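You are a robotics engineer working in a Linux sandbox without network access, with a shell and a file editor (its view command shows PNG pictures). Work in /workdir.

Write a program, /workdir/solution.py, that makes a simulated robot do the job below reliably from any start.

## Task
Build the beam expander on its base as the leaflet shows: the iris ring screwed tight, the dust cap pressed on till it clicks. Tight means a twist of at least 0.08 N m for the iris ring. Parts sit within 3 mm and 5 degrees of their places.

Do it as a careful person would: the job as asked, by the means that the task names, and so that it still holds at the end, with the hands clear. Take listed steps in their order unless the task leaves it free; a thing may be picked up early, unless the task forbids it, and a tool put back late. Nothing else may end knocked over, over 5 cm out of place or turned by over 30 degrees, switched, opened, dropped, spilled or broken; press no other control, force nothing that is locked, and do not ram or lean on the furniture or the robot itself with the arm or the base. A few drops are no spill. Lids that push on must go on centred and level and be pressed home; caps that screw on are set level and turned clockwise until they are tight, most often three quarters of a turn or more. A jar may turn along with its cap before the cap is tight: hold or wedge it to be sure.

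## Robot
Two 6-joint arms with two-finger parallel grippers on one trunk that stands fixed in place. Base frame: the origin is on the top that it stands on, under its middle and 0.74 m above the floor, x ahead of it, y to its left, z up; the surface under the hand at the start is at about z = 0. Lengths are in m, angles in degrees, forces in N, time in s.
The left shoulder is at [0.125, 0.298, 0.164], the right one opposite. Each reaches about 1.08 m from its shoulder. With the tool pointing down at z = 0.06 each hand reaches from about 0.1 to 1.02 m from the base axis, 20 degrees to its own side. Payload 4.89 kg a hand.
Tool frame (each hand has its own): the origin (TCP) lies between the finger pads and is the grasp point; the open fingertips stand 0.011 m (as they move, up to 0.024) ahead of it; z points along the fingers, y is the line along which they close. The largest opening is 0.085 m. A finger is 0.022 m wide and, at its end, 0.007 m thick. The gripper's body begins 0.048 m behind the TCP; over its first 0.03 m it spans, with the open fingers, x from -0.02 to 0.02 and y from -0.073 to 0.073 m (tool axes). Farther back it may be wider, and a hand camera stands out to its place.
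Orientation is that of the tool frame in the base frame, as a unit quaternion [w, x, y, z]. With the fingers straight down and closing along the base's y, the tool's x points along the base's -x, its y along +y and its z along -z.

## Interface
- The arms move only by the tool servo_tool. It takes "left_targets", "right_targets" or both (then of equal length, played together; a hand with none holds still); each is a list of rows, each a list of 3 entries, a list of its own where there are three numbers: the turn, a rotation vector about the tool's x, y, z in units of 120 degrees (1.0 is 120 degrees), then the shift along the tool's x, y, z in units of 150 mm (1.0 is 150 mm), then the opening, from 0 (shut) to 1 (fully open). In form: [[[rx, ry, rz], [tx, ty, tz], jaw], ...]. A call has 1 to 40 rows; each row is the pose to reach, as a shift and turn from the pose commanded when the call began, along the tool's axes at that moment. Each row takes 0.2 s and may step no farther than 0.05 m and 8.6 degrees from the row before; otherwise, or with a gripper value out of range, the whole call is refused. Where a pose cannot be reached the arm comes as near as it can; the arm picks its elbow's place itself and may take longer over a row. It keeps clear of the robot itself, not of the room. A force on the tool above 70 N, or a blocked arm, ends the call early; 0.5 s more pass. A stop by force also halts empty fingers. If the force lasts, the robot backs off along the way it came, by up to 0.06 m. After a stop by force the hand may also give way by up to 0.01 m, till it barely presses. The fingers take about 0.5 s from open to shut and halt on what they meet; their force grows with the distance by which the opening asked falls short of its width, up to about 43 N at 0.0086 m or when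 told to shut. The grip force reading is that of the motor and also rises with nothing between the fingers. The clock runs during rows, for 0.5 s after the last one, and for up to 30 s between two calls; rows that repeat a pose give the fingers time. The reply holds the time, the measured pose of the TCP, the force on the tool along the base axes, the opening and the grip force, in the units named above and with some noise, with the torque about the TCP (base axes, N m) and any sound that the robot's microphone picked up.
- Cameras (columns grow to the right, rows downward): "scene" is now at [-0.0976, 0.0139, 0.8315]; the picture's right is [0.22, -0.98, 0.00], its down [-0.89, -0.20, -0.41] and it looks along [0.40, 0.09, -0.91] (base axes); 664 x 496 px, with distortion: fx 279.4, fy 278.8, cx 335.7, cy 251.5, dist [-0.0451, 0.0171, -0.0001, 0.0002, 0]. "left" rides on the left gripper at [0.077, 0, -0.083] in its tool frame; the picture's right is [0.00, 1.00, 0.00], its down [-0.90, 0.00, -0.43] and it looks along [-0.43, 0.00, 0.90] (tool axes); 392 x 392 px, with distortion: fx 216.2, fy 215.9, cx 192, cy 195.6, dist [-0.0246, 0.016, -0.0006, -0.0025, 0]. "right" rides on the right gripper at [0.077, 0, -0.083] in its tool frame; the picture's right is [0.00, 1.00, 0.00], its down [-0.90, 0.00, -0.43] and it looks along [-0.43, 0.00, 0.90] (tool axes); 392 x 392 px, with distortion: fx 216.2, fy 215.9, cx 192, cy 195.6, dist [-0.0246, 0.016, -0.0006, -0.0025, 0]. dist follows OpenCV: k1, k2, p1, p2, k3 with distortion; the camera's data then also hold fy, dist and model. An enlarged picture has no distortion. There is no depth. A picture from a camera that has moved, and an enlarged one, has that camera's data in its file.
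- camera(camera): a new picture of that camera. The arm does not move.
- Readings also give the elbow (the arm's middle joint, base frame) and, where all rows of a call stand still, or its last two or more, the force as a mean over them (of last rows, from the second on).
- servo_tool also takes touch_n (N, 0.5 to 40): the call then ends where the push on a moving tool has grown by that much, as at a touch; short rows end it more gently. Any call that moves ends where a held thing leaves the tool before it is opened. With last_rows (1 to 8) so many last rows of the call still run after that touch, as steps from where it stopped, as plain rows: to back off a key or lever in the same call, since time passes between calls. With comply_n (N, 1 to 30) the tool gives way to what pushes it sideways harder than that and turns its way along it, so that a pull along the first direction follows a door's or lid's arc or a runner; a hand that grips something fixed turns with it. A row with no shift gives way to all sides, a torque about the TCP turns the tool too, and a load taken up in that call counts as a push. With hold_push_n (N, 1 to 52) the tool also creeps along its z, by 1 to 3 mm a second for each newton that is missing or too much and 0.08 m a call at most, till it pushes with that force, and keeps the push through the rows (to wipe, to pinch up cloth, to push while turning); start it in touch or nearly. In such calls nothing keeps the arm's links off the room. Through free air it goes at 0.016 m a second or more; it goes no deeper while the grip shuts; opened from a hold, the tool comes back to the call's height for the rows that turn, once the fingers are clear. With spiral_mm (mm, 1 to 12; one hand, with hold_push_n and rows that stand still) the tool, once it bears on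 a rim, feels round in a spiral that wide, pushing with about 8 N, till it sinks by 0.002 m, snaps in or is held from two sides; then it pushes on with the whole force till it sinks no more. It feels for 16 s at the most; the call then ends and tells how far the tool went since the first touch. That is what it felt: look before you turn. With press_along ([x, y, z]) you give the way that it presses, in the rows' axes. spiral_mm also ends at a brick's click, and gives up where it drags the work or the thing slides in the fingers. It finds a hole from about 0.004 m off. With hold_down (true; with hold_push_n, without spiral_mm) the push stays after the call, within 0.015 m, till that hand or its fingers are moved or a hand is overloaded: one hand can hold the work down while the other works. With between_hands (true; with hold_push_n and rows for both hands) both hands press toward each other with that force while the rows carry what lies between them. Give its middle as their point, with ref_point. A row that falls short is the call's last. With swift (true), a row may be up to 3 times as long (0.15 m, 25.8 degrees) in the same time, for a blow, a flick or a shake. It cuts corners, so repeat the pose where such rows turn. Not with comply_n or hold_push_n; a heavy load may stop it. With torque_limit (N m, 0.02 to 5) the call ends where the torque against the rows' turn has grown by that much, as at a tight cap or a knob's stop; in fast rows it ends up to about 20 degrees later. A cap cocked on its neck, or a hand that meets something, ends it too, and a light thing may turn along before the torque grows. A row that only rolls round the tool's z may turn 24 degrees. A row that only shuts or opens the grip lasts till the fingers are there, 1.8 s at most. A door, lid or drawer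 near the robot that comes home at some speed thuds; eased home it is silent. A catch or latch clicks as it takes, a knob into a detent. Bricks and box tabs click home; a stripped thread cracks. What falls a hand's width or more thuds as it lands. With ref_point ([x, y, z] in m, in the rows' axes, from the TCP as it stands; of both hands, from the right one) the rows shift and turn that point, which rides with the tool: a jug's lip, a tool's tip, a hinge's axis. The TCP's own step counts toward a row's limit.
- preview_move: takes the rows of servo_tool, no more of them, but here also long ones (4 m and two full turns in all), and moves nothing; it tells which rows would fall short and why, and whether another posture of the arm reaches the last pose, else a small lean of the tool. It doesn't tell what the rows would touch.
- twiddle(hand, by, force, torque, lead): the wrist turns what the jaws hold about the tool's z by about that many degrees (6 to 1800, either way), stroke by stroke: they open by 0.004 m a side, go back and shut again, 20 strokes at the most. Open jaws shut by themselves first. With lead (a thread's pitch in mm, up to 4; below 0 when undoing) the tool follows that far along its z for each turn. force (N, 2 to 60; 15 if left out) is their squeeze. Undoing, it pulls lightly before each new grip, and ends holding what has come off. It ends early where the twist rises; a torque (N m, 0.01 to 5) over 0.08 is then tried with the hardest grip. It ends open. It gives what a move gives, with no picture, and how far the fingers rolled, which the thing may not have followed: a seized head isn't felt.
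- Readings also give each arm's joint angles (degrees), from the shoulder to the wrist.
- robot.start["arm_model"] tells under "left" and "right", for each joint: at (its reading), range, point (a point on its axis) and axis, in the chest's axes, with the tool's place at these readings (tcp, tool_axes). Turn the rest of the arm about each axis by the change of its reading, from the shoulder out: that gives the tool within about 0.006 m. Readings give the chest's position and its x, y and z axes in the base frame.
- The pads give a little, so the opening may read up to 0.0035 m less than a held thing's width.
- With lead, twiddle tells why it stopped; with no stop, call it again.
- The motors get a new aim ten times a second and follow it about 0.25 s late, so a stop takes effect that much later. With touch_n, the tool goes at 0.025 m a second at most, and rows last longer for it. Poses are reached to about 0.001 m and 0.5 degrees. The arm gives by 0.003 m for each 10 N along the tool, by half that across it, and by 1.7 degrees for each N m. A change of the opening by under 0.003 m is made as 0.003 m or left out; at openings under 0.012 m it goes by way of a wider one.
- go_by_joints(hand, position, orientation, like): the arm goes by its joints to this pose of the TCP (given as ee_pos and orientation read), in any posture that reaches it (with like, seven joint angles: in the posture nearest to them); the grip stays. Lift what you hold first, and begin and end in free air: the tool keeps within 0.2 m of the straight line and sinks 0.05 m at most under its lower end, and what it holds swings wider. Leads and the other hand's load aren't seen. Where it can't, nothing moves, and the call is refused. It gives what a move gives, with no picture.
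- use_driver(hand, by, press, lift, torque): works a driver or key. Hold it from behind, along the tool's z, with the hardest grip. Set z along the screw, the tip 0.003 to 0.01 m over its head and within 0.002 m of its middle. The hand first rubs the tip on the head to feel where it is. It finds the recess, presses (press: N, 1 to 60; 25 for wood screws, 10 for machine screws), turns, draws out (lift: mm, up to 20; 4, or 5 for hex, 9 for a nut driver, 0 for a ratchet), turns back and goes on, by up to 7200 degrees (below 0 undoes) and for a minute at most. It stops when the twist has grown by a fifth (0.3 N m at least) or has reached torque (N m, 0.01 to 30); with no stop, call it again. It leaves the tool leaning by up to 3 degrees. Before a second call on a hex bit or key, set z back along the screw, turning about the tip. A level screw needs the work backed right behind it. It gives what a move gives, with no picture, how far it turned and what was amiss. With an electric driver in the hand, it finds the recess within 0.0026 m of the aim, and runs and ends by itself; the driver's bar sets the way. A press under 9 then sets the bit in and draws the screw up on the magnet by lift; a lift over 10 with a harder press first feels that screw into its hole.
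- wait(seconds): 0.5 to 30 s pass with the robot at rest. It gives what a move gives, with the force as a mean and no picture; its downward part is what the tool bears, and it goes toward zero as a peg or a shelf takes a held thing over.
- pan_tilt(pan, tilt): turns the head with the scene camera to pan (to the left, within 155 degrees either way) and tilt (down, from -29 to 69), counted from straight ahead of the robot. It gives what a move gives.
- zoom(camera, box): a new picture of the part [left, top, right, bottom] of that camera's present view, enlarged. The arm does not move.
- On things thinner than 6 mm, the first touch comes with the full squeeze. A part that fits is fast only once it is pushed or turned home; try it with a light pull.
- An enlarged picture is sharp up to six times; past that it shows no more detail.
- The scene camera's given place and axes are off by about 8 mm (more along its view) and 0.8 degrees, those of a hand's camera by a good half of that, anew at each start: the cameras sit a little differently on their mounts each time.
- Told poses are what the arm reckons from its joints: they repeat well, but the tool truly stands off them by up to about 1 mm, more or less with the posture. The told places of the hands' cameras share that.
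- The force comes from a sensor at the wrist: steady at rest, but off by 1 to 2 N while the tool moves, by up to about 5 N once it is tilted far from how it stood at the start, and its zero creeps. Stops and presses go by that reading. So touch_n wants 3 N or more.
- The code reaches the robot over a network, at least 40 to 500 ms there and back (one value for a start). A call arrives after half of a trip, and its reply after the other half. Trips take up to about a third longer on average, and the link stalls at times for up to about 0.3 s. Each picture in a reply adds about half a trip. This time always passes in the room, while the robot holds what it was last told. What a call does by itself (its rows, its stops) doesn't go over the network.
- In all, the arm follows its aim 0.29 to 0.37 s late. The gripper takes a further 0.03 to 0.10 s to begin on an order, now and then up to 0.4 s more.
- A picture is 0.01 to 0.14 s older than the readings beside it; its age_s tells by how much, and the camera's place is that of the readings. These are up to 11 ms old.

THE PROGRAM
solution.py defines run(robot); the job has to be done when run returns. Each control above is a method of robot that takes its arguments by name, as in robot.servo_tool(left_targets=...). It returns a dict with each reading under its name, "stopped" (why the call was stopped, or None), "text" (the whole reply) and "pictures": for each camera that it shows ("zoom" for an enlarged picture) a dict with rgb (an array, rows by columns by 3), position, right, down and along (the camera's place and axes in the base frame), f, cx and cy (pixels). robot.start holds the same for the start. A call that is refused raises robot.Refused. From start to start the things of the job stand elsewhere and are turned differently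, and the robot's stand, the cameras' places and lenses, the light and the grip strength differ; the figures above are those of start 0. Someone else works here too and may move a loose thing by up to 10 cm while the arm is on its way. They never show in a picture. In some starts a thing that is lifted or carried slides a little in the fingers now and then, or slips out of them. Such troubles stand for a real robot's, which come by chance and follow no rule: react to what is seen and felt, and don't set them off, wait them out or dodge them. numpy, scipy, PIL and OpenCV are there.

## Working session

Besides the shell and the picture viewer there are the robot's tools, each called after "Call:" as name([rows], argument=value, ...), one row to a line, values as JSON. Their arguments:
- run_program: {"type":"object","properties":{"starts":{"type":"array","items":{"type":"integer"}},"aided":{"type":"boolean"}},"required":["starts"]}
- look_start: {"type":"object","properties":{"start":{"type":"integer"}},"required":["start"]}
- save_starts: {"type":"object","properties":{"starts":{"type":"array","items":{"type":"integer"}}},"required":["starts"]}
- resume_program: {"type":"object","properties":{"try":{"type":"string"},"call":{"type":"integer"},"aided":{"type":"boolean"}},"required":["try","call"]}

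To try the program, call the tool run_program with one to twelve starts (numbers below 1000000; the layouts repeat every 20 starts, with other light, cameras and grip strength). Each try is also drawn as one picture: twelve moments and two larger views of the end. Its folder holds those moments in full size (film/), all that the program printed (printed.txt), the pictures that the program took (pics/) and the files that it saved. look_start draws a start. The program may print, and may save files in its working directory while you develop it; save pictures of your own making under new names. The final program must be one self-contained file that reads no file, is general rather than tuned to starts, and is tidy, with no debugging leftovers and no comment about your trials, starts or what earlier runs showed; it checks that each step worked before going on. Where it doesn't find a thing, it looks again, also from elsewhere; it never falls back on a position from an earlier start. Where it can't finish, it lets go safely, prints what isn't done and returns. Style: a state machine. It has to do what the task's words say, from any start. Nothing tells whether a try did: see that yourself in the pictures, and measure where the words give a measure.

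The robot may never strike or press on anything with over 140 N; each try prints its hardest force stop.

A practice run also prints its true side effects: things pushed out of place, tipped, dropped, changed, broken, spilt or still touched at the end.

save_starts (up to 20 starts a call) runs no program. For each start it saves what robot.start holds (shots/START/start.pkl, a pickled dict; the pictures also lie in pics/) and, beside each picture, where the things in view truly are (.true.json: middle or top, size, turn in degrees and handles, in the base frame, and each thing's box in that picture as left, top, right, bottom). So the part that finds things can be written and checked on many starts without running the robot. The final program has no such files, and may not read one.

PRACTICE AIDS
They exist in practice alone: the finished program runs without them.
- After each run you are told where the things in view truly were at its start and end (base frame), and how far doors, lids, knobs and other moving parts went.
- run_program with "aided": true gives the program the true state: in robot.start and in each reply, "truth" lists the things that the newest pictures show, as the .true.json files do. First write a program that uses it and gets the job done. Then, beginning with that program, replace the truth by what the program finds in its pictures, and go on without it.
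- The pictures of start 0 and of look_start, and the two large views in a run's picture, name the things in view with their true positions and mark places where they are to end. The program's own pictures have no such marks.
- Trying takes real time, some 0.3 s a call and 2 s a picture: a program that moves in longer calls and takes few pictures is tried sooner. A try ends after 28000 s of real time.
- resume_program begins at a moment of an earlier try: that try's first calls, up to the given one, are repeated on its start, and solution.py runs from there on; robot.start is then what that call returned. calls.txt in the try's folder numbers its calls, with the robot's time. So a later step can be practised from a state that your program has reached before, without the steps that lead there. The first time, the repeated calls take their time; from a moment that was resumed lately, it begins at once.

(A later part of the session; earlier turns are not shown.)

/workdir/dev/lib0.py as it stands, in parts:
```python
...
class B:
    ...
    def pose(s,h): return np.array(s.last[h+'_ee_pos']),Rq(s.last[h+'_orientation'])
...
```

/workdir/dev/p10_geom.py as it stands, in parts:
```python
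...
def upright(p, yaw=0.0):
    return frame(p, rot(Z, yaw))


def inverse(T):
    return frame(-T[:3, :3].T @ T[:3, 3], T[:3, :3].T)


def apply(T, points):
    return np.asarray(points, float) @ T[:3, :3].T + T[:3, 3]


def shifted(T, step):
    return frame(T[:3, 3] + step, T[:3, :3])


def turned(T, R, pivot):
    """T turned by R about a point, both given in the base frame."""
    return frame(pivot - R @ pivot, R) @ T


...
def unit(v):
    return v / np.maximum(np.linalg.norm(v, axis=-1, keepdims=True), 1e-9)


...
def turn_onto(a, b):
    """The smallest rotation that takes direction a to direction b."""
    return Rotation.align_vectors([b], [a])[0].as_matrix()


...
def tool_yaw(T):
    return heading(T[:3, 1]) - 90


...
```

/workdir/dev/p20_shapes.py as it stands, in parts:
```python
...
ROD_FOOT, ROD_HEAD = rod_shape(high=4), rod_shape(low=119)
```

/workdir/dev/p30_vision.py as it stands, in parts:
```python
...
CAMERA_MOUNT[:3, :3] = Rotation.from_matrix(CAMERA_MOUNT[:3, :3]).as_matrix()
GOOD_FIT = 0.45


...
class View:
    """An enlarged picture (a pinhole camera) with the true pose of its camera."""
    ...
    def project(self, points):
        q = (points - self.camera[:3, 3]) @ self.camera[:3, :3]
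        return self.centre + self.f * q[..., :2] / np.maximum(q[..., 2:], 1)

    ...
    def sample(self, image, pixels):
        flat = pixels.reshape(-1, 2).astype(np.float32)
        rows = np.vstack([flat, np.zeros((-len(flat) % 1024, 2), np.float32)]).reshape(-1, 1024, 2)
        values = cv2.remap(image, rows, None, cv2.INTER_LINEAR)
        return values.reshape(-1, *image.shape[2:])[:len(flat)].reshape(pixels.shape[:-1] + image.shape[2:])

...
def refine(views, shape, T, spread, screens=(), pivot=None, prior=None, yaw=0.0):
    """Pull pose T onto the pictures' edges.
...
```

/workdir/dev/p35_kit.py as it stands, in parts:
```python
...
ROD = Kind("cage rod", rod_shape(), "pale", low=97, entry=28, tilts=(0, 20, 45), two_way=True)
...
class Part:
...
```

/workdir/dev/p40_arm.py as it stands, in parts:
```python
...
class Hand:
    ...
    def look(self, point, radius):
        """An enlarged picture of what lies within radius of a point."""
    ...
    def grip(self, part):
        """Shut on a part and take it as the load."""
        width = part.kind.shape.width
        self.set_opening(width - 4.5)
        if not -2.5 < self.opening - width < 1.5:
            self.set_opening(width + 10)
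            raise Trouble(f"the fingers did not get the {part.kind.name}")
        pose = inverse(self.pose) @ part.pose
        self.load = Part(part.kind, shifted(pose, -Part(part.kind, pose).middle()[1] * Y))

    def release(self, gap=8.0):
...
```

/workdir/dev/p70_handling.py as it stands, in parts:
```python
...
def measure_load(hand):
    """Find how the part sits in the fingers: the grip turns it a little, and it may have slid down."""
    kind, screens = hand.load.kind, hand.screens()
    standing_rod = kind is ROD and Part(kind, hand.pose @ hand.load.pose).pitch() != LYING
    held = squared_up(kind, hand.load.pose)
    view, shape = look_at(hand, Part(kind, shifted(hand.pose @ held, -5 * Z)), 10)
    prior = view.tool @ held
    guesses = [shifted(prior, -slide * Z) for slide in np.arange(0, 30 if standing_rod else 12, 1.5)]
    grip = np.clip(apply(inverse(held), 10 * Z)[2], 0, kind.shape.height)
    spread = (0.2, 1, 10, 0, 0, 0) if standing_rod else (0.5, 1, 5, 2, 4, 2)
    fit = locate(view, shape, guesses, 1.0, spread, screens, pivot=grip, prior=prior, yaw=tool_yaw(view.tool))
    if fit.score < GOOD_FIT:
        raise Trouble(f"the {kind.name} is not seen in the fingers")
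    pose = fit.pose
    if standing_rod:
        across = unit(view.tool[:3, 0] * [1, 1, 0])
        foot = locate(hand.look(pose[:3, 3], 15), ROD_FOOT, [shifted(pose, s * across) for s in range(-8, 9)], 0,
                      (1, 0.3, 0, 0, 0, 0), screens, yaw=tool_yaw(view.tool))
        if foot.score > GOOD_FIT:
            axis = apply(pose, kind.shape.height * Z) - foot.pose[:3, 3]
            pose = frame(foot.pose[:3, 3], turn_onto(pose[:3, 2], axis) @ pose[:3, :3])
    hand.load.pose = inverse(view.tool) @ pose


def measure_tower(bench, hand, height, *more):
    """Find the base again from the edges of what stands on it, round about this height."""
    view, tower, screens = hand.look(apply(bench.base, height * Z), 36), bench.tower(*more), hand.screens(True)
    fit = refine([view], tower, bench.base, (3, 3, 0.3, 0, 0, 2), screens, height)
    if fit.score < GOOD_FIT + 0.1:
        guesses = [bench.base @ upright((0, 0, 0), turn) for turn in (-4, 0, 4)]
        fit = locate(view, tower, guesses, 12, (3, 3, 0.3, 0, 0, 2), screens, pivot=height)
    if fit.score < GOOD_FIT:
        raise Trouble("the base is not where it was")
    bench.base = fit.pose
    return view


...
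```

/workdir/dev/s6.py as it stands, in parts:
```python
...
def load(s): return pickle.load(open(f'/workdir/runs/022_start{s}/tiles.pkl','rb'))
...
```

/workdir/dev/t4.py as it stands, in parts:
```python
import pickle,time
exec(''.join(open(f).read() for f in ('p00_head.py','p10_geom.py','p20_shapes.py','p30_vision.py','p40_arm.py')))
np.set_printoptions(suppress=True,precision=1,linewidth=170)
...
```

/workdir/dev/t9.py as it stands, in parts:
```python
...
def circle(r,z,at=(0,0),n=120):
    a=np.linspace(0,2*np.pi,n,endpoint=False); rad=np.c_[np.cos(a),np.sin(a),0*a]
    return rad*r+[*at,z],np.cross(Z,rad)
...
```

View /workdir/runs/024_start18/over1.jpg

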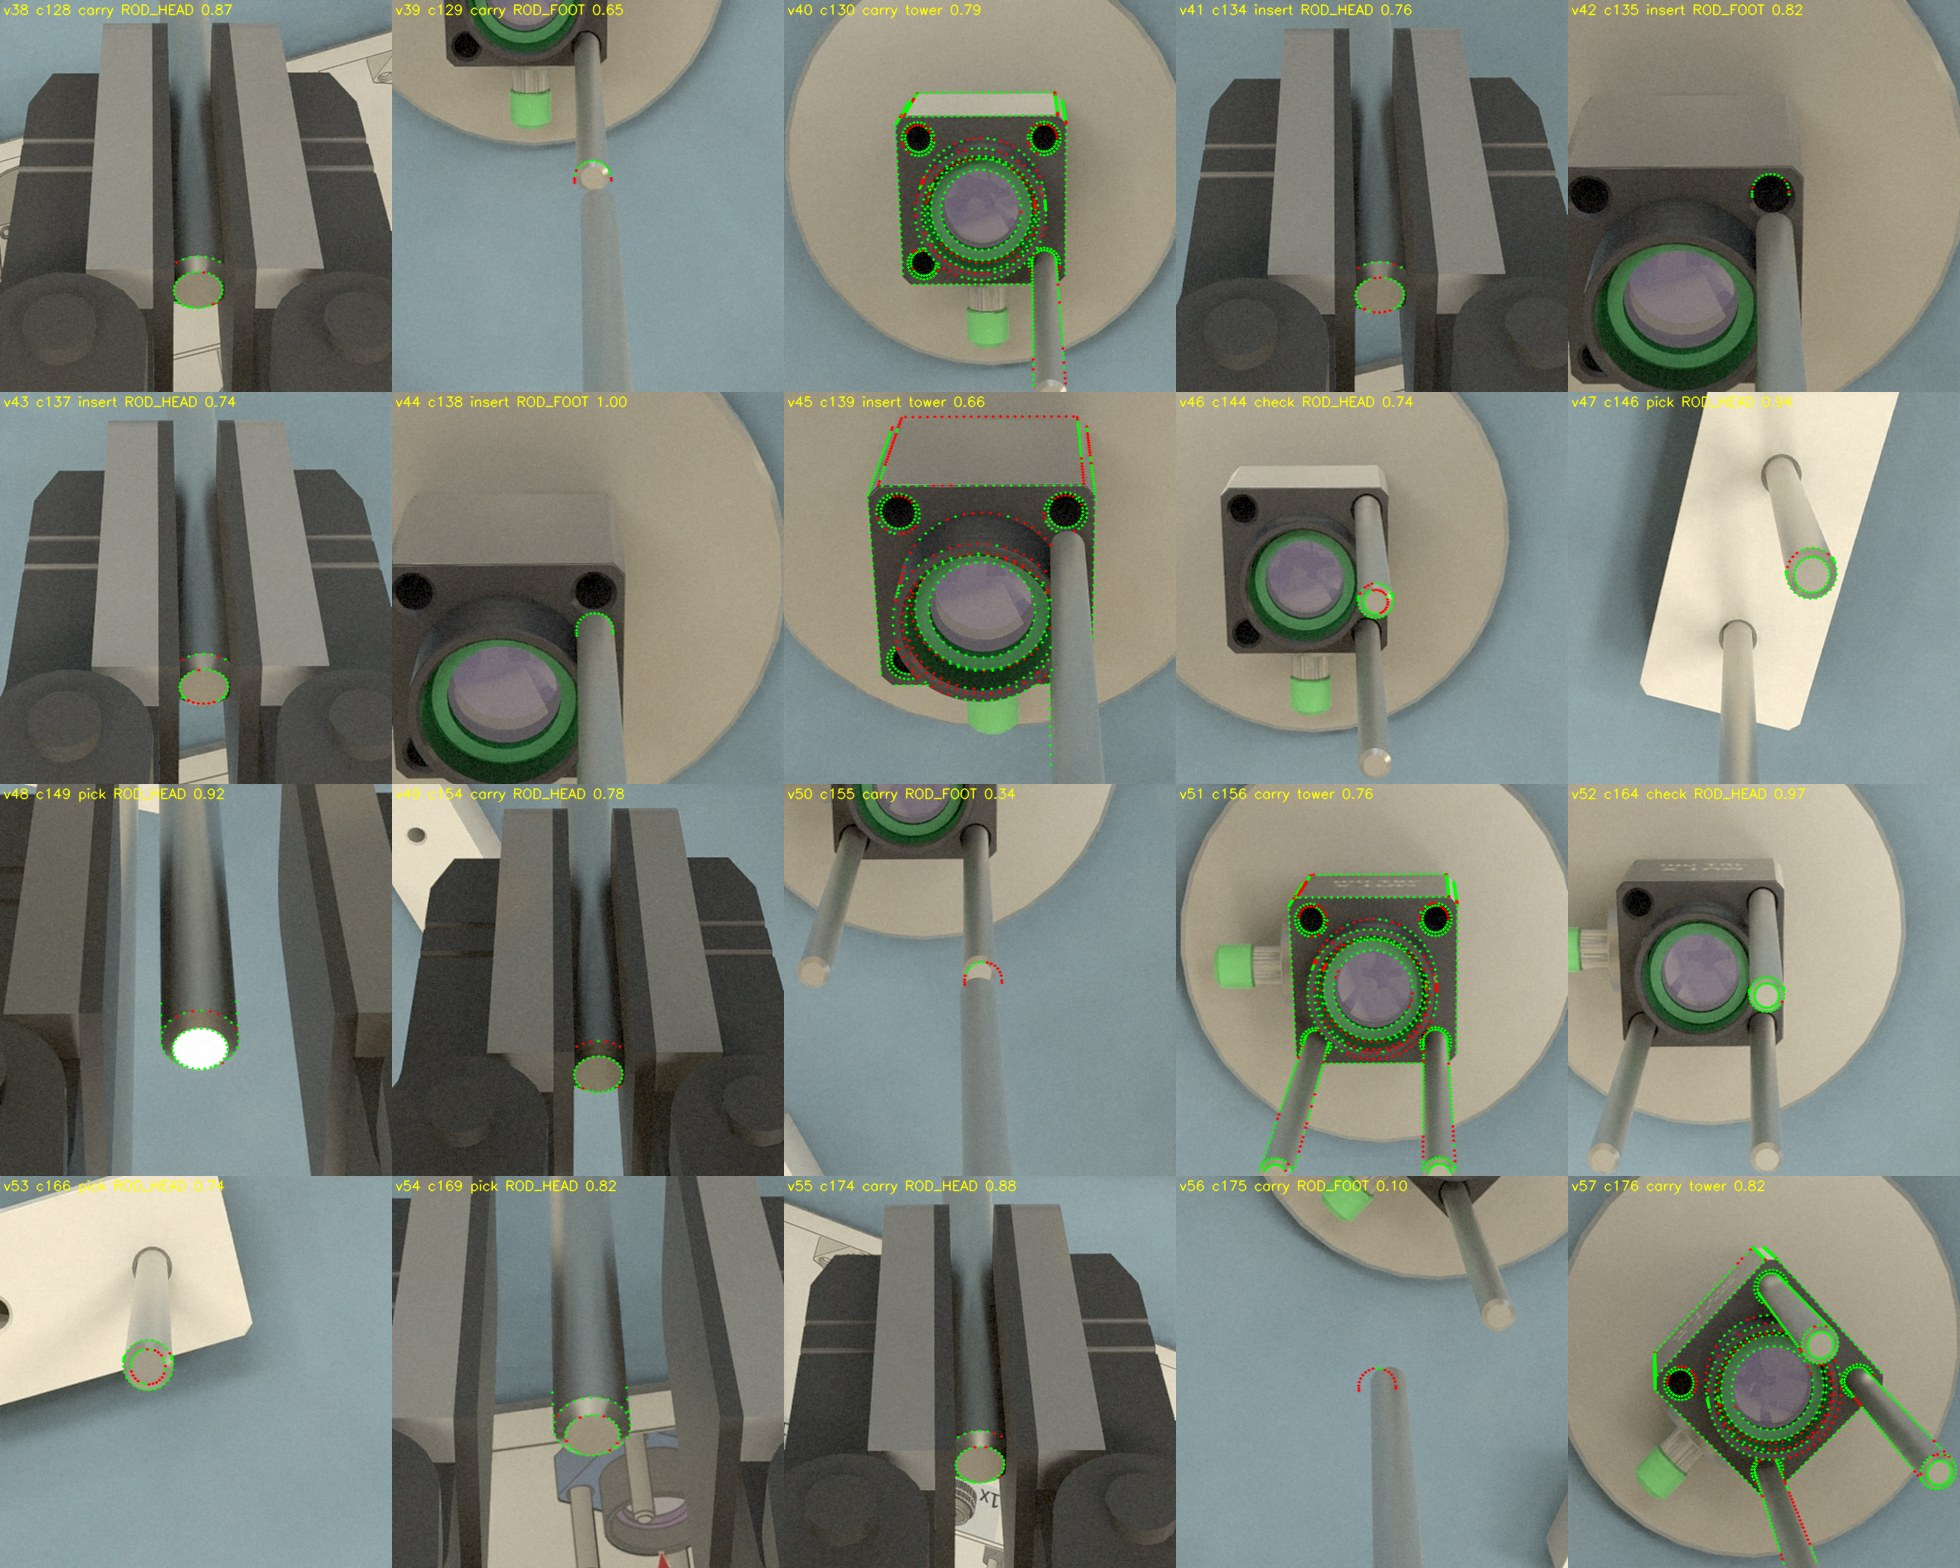

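View /workdir/runs/024_start18/over2.jpg

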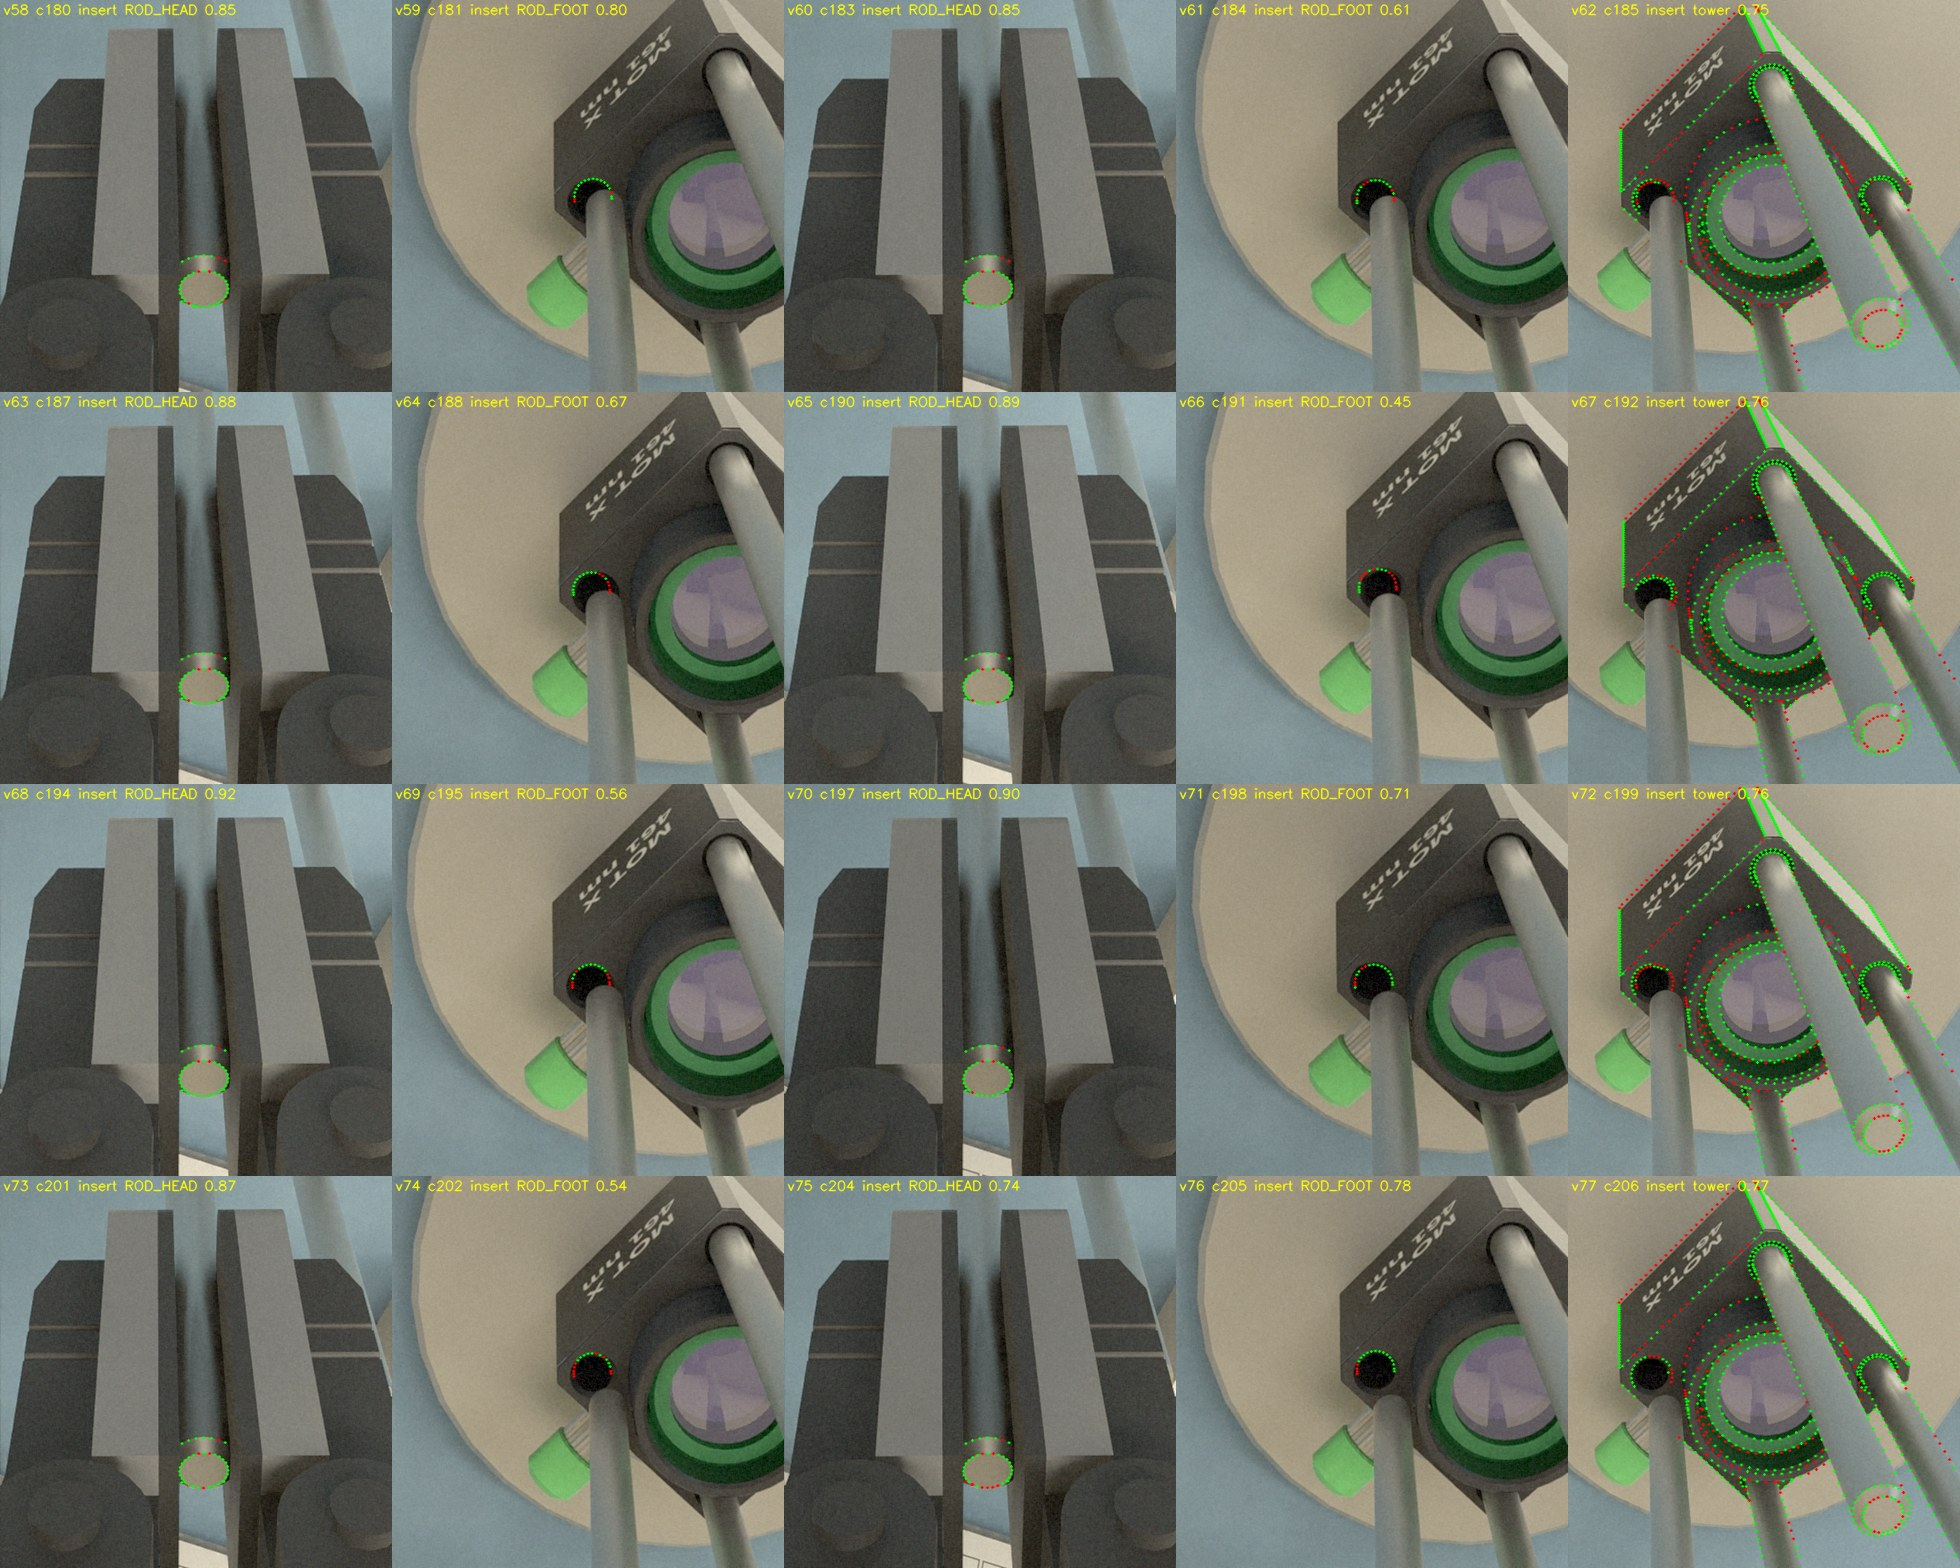

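```bash
cd /workdir/dev && cat off.py | head -30; python3 - <<'E'
import re
s=open('p70_handling.py').read()
old=s[s.index("    pose = fit.pose\n    if standing_rod:"):s.index("def measure_tower")]
new='''    hand.load.pose = inverse(view.tool) @ (swung_to_foot(hand, fit.pose) if standing_rod else fit.pose)


def swung_to_foot(hand, pose):
    """A held rod's pose, turned about its head so that it ends at the first end that shows along its shaft."""
    view, head = hand.look(pose[:3, 3], 15), apply(pose, ROD.shape.height * Z)
    across = unit(view.tool[:3, 0] * [1, 1, 0])
    for swing in range(-8, 9):
        fit = refine([view], ROD_FOOT, shifted(pose, swing * across), (1, 0.5, 0, 0, 0, 0), yaw=tool_yaw(view.tool))
        if fit.score > CLEAR_FIT:
            return turned(pose, turn_onto(pose[:3, 2], head - fit.pose[:3, 3]), head)
    return pose


'''
s=s.replace(old,new)
s=s.replace("if fit.score < GOOD_FIT + 0.1:","if fit.score < CLEAR_FIT:")
open('p70_handling.py','w').write(s)
s=open('p30_vision.py').read()
s=s.replace("GOOD_FIT = 0.45\n","GOOD_FIT, CLEAR_FIT = 0.45, 0.6\n")
open('p30_vision.py','w').write(s)
s=open('p40_arm.py').read()
s=s.replace('''        pose = inverse(self.pose) @ part.pose
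        self.load = Part(part.kind, shifted(pose, -Part(part.kind, pose).middle()[1] * Y))
''','''        held = Part(part.kind, inverse(self.pose) @ part.pose)
        axis, middle = held.pose[:3, 2], held.middle()
        held.pose = shifted(turned(held.pose, turn_onto(axis, axis * [1, 0, 1]), middle), -middle[1] * Y)
        self.load = held
''')
s=s.replace('"""Shut on a part and take it as the load."""','"""Shut on a part and take it as the load; the pads bring its axis into their middle plane."""')
open('p40_arm.py','w').write(s)
E
cat > f1.py <<'E'
import glob,pickle,sys
for f in sorted(glob.glob('/workdir/dev/p[0-9]*.py')): exec(open(f).read())
np.set_printoptions(suppress=True,precision=2,linewidth=200)
L=pickle.load(open('/workdir/runs/024_start18/log.pkl','rb'))
def V(l): return View(dict(rgb=l['rgb'],f=l['f'],cx=l['centre'][0],cy=l['centre'][1]),l['camera'],l['tool'])
for i,l in enumerate(L):
    if 'ROD_FOOT' in l['fits']:
        hp=L[i-1]['fits']['ROD_HEAD'][1]; head=apply(hp,125*Z); pose=upright(head-125*Z)
        view=V(l); across=unit(view.tool[:3,0]*[1,1,0]); out=[]
        for s in range(-8,9):
            fit=refine([view],ROD_FOOT,shifted(pose,s*across),(1,.5,0,0,0,0),yaw=tool_yaw(view.tool))
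            out.append((fit.score,apply(inverse(view.tool),fit.pose[:3,3])))
        first=next((o for o in out if o[0]>.6),None)
        print(i,' '.join(f'{int(o[0]*100):3d}' for o in out),first and first[1], apply(inverse(view.tool),head))
E
python3 f1.py
```

```text
import pickle, json, glob
def load_code(*extra):
    g = {}
    exec(''.join(open(f).read() for f in sorted(glob.glob('/workdir/dev/p[0-9]*.py')) + ['/workdir/dev/tail_dbg.py'] + list(extra)), g)
    return g
class Fake:
    def __init__(s, k):
        s.start = pickle.load(open(f'/workdir/shots/{k}/start.pkl', 'rb'))
        s.start['truth'] = json.load(open(f'/workdir/shots/{k}/pics/000_scene.true.json'))['things']
33  22  25  31  39 100 100 100 100 100 100   1   1   2   2   1   1   2 [ -0.77   0.09 121.91] [-0.85  0.03 -3.1 ]
39  23  23  17  43  37  73  79  80  79  29  37  37  61  61  55  25  13 [ -1.26   0.05 121.57] [-0.55  0.04 -3.44]
42 100 100 100 100 100 100   9  77  77  83  83  88  36  30   1   2   1 [ -1.14   0.05 121.67] [-0.54  0.05 -3.42]
44 100 100 100 100 100 100 100  11  77  71  77  77  43  45  30   1   3 [ -1.17   0.09 121.69] [-0.52  0.06 -3.4 ]
50   6  15   1   4   7  72  71  67  57  24  29  27  50  22  26  22  16 [ -1.38   0.29 121.3 ] [-0.44  0.03 -3.7 ]
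56   6   3   1   1   3   6   8   1   1   1   1   1   1   2   1   3   1 None [-0.18  0.06 -3.04]
59  43  19  16  22  27  24  22  60  51  46  51  45  62  11   2   4   4 [  1.6   -2.72 121.86] [-0.17  0.06 -3.11]
61  26  37  12  12  19  24  25  83  52  52  51  45  50  44   7   4   4 [  0.12  -0.12 121.9 ] [-0.15  0.05 -3.12]
64   8   3   4   9 100 100 100 100  61  62  62  62  21  16   5   3   1 [  0.17  -0.05 121.89] [-0.13  0.06 -3.14]
66  26  10  16   1  99 100 100 100  61  61  66  66  66   4   2   1   5 [  0.2   -0.03 121.88] [-0.11  0.05 -3.15]
69  16  16  24  13  61  45  50  69  71  66  72   8   8   5   5   1   5 [  0.28  -0.24 121.89] [-0.1   0.05 -3.19]
71  31  17  21  25  12  14  55  61  59  48  58  54  10   5   8   7   2 [  5.06  -2.95 121.66] [-0.08  0.05 -3.2 ]
74  33  22   4   8  10   5   6  61  66  66  66  55  50   7   5   4   4 [  6.15  -2.85 121.59] [-0.07  0.05 -3.24]
76  36  28  29  10  13  16  21   2   7  66  61  77  72  72  77   3   1 [  7.84  -2.54 121.53] [-0.05  0.04 -3.24]
79  19  18  28  22  17   6   1  10  31  28  33   5   4  19  10   2   8 None [-0.04  0.08 -3.32]
81  23  15  21   8  19  20  10   3   9  20  44  47  48   5  20  19   1 None [-0.03  0.06 -3.33]
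84  23  10  13  18  20   9  50  72  72  71  70  70   9   8   2   3   3 [  9.21  -2.92 121.24] [-0.02  0.05 -3.39]
86  25  22  11  12  19  20   7   1  61  61  61  66  61  55   8   4   1 [ 10.46  -2.99 121.17] [-0.    0.04 -3.38]
89   1   3   4   1   1   2   1   0   0   2   1   1   1   4   2   3   2 None [ 0.01  0.02 -3.38]
```

```bash
cd /workdir/dev && cat > f2.py <<'E'
import glob,pickle,sys
for f in sorted(glob.glob('/workdir/dev/p[0-9]*.py')): exec(open(f).read())
np.set_printoptions(suppress=True,precision=2,linewidth=250)
L=pickle.load(open('/workdir/runs/024_start18/log.pkl','rb'))
def V(l): return View(dict(rgb=l['rgb'],f=l['f'],cx=l['centre'][0],cy=l['centre'][1]),l['camera'],l['tool'])
ims=[]
for i,l in enumerate(L):
    if 'ROD_FOOT' in l['fits']:
        hp=L[i-1]['fits']['ROD_HEAD'][1]; head=apply(hp,125*Z); pose=upright(head-125*Z)
        view=V(l); across=unit(view.tool[:3,0]*[1,1,0]); side=view.tool[:3,1]
        a=np.radians(np.linspace(-60,60,13))
        rim=np.outer(np.cos(a),across)+np.outer(np.sin(a),side)
        sw=np.arange(-8,8.01,.125)
        P=pose[:3,3]+0.9*Z+3*rim+sw[:,None,None]*across
        px=view.project(P); n=unit(view.project(P+.1*rim)-px)
        g=cv2.GaussianBlur(view.lifted,(0,0),1.0)
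        d=(view.sample(g,px+1.5*n)-view.sample(g,px-1.5*n)).mean(1)
        prof=np.linalg.norm(d,axis=1)
        c=view.project(pose[:3,3]).astype(int)
        im=cv2.warpAffine(view.lifted,np.array([[2.,0,100-2*c[0]],[0,2,130-2*c[1]]]),(400,260)).astype(np.uint8)
        im[:,200:]=255
        for (u,v),p in zip(px[:,6],prof): cv2.circle(im,(int(200+3*p),int(2*v+130-2*c[1])),1,(255,0,0),-1)
        for k in (5,10,20): cv2.line(im,(200+3*k,0),(200+3*k,260),(0,0,0),1)
        cv2.putText(im,str(i),(300,20),0,.6,(0,0,0)); ims.append(im)
ims+=[0*ims[0]]*(-len(ims)%4)
cv2.imwrite('/workdir/pics/foot.png',np.vstack([np.hstack(ims[k:k+4]) for k in range(0,len(ims),4)])[...,::-1])
E
python3 f2.py
```

```text
(no output)
```

View /workdir/pics/foot.png

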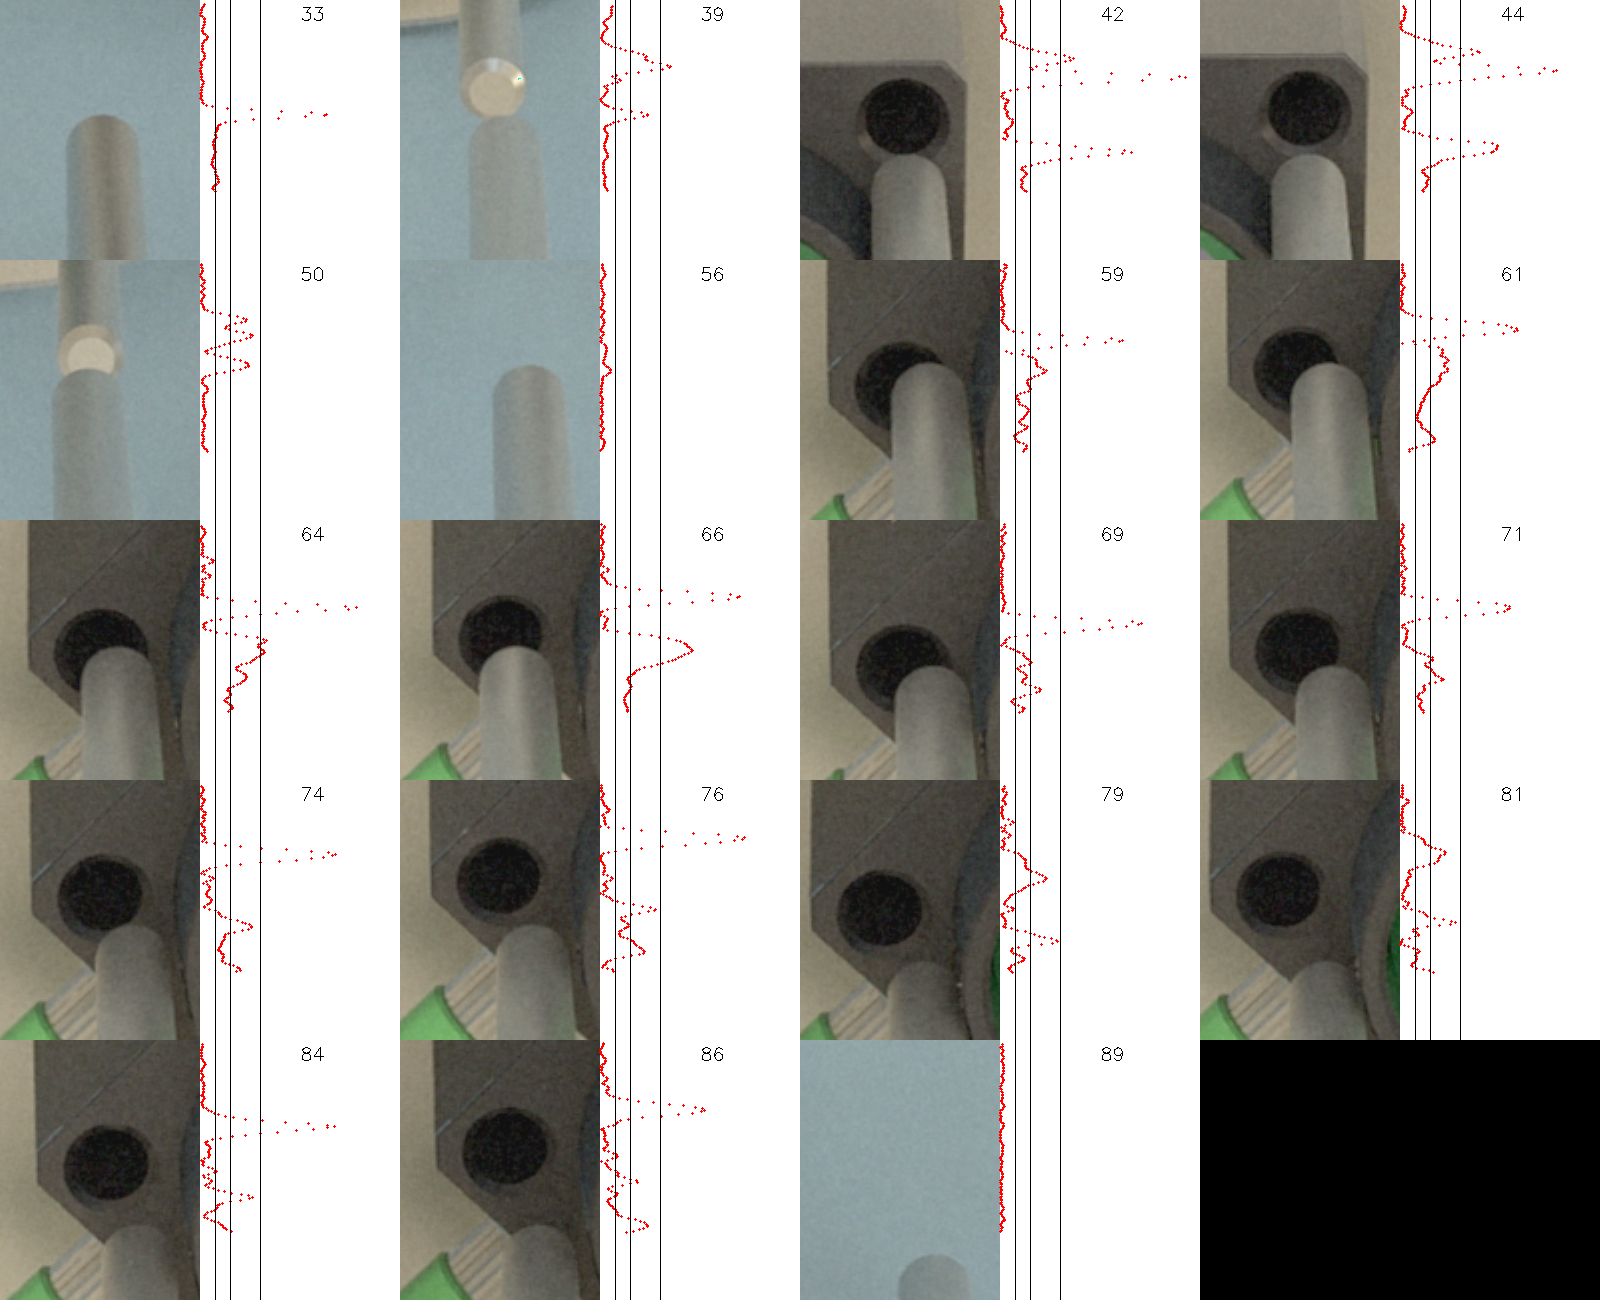

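```bash
cd /workdir/dev && sed -i 's/pose=upright(head-125\*Z)/pose=frame(head+125*l["tool"][:3,2],l["tool"][:3,:3]@rot(Y,180))/' f1.py f2.py && python3 f1.py && python3 f2.py
```

```text
33  31  23  25  22  37  39 100 100 100 100 100   1   0   1   1   3   2 [ -0.77   0.09 121.9 ] [-0.85  0.03 -3.1 ]
39  22  22  22  27  42  55  79  81  80  78  25  34  39  40  60  55  16 [ -1.25   0.08 121.56] [-0.55  0.04 -3.44]
42  27  28  25  24 100 100 100 100 100 100   6  14  72  77  77  83  43 [ -1.19   0.09 121.6 ] [-0.54  0.05 -3.42]
44  22  24  25  25 100 100 100 100 100 100 100   9  77  77  77  83  50 [ -1.21   0.12 121.62] [-0.52  0.06 -3.4 ]
50  23  39  36  41  38  82  81  81  80  44  44  45  45  57   6   1   8 [ -1.4    0.07 121.3 ] [-0.44  0.03 -3.7 ]
56  26  23  22  22  38  41 100 100  99  99  99   1   0   2   2   1   1 [ -0.18   0.12 121.96] [-0.18  0.06 -3.04]
59  12  12   8  24  29 100 100 100 100 100 100 100   1   7   2  16  11 [  0.01   0.08 121.89] [-0.17  0.06 -3.11]
61  11  17  18  24  10 100 100 100 100 100 100  15   6   2   3   4   9 [  0.07   0.07 121.88] [-0.15  0.05 -3.12]
64  13  18  19  31  29 100 100 100 100 100 100  50  56  42   2  10  13 [  0.11   0.04 121.85] [-0.13  0.06 -3.14]
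66  12  19  17  23  21 100 100 100 100 100 100  83  83  90  67   0   7 [  0.14   0.08 121.85] [-0.11  0.05 -3.15]
69  17  21  25  29  16  24 100 100 100 100 100   9   8   6   5   2   2 [  0.2    0.04 121.8 ] [-0.1   0.05 -3.19]
71   1  12  19  24  23  33 100 100 100 100 100  10  15  11  12  10   9 [  0.21   0.07 121.79] [-0.08  0.05 -3.2 ]
74  21  14  19  44  36  43  93  93  93  93  90  91  10  22  23  15   9 [  0.29   0.05 121.75] [-0.07  0.05 -3.24]
76  19  13  19  18  41  52  83  83  83  83  83  24  12   9   5  19  10 [  0.27   0.08 121.75] [-0.05  0.04 -3.24]
79  17  12  18  32  53  34  60  65  72  67  73  34  33  26  12  19  27 [  0.47   0.05 121.65] [-0.04  0.08 -3.32]
81  23  17  17  14  25  47  62  74  70  72  72  10  27  29  35  15   8 [ -1.95   0.19 121.79] [-0.03  0.06 -3.33]
84   6  15  24  31  33  47  58  62  63  62  65  24  29  28   8  11  19 [  0.66   0.02 121.57] [-0.02  0.05 -3.39]
86  24  16  17  29  23  27  49  76  72  72  66  66  22  24  31  18   8 [  0.7    0.16 121.58] [-0.    0.04 -3.38]
89  24  25  32  29  25  40  99  99 100  99  99  99   1   2   4   1   2 [  0.6    0.09 121.57] [ 0.01  0.02 -3.38]
```

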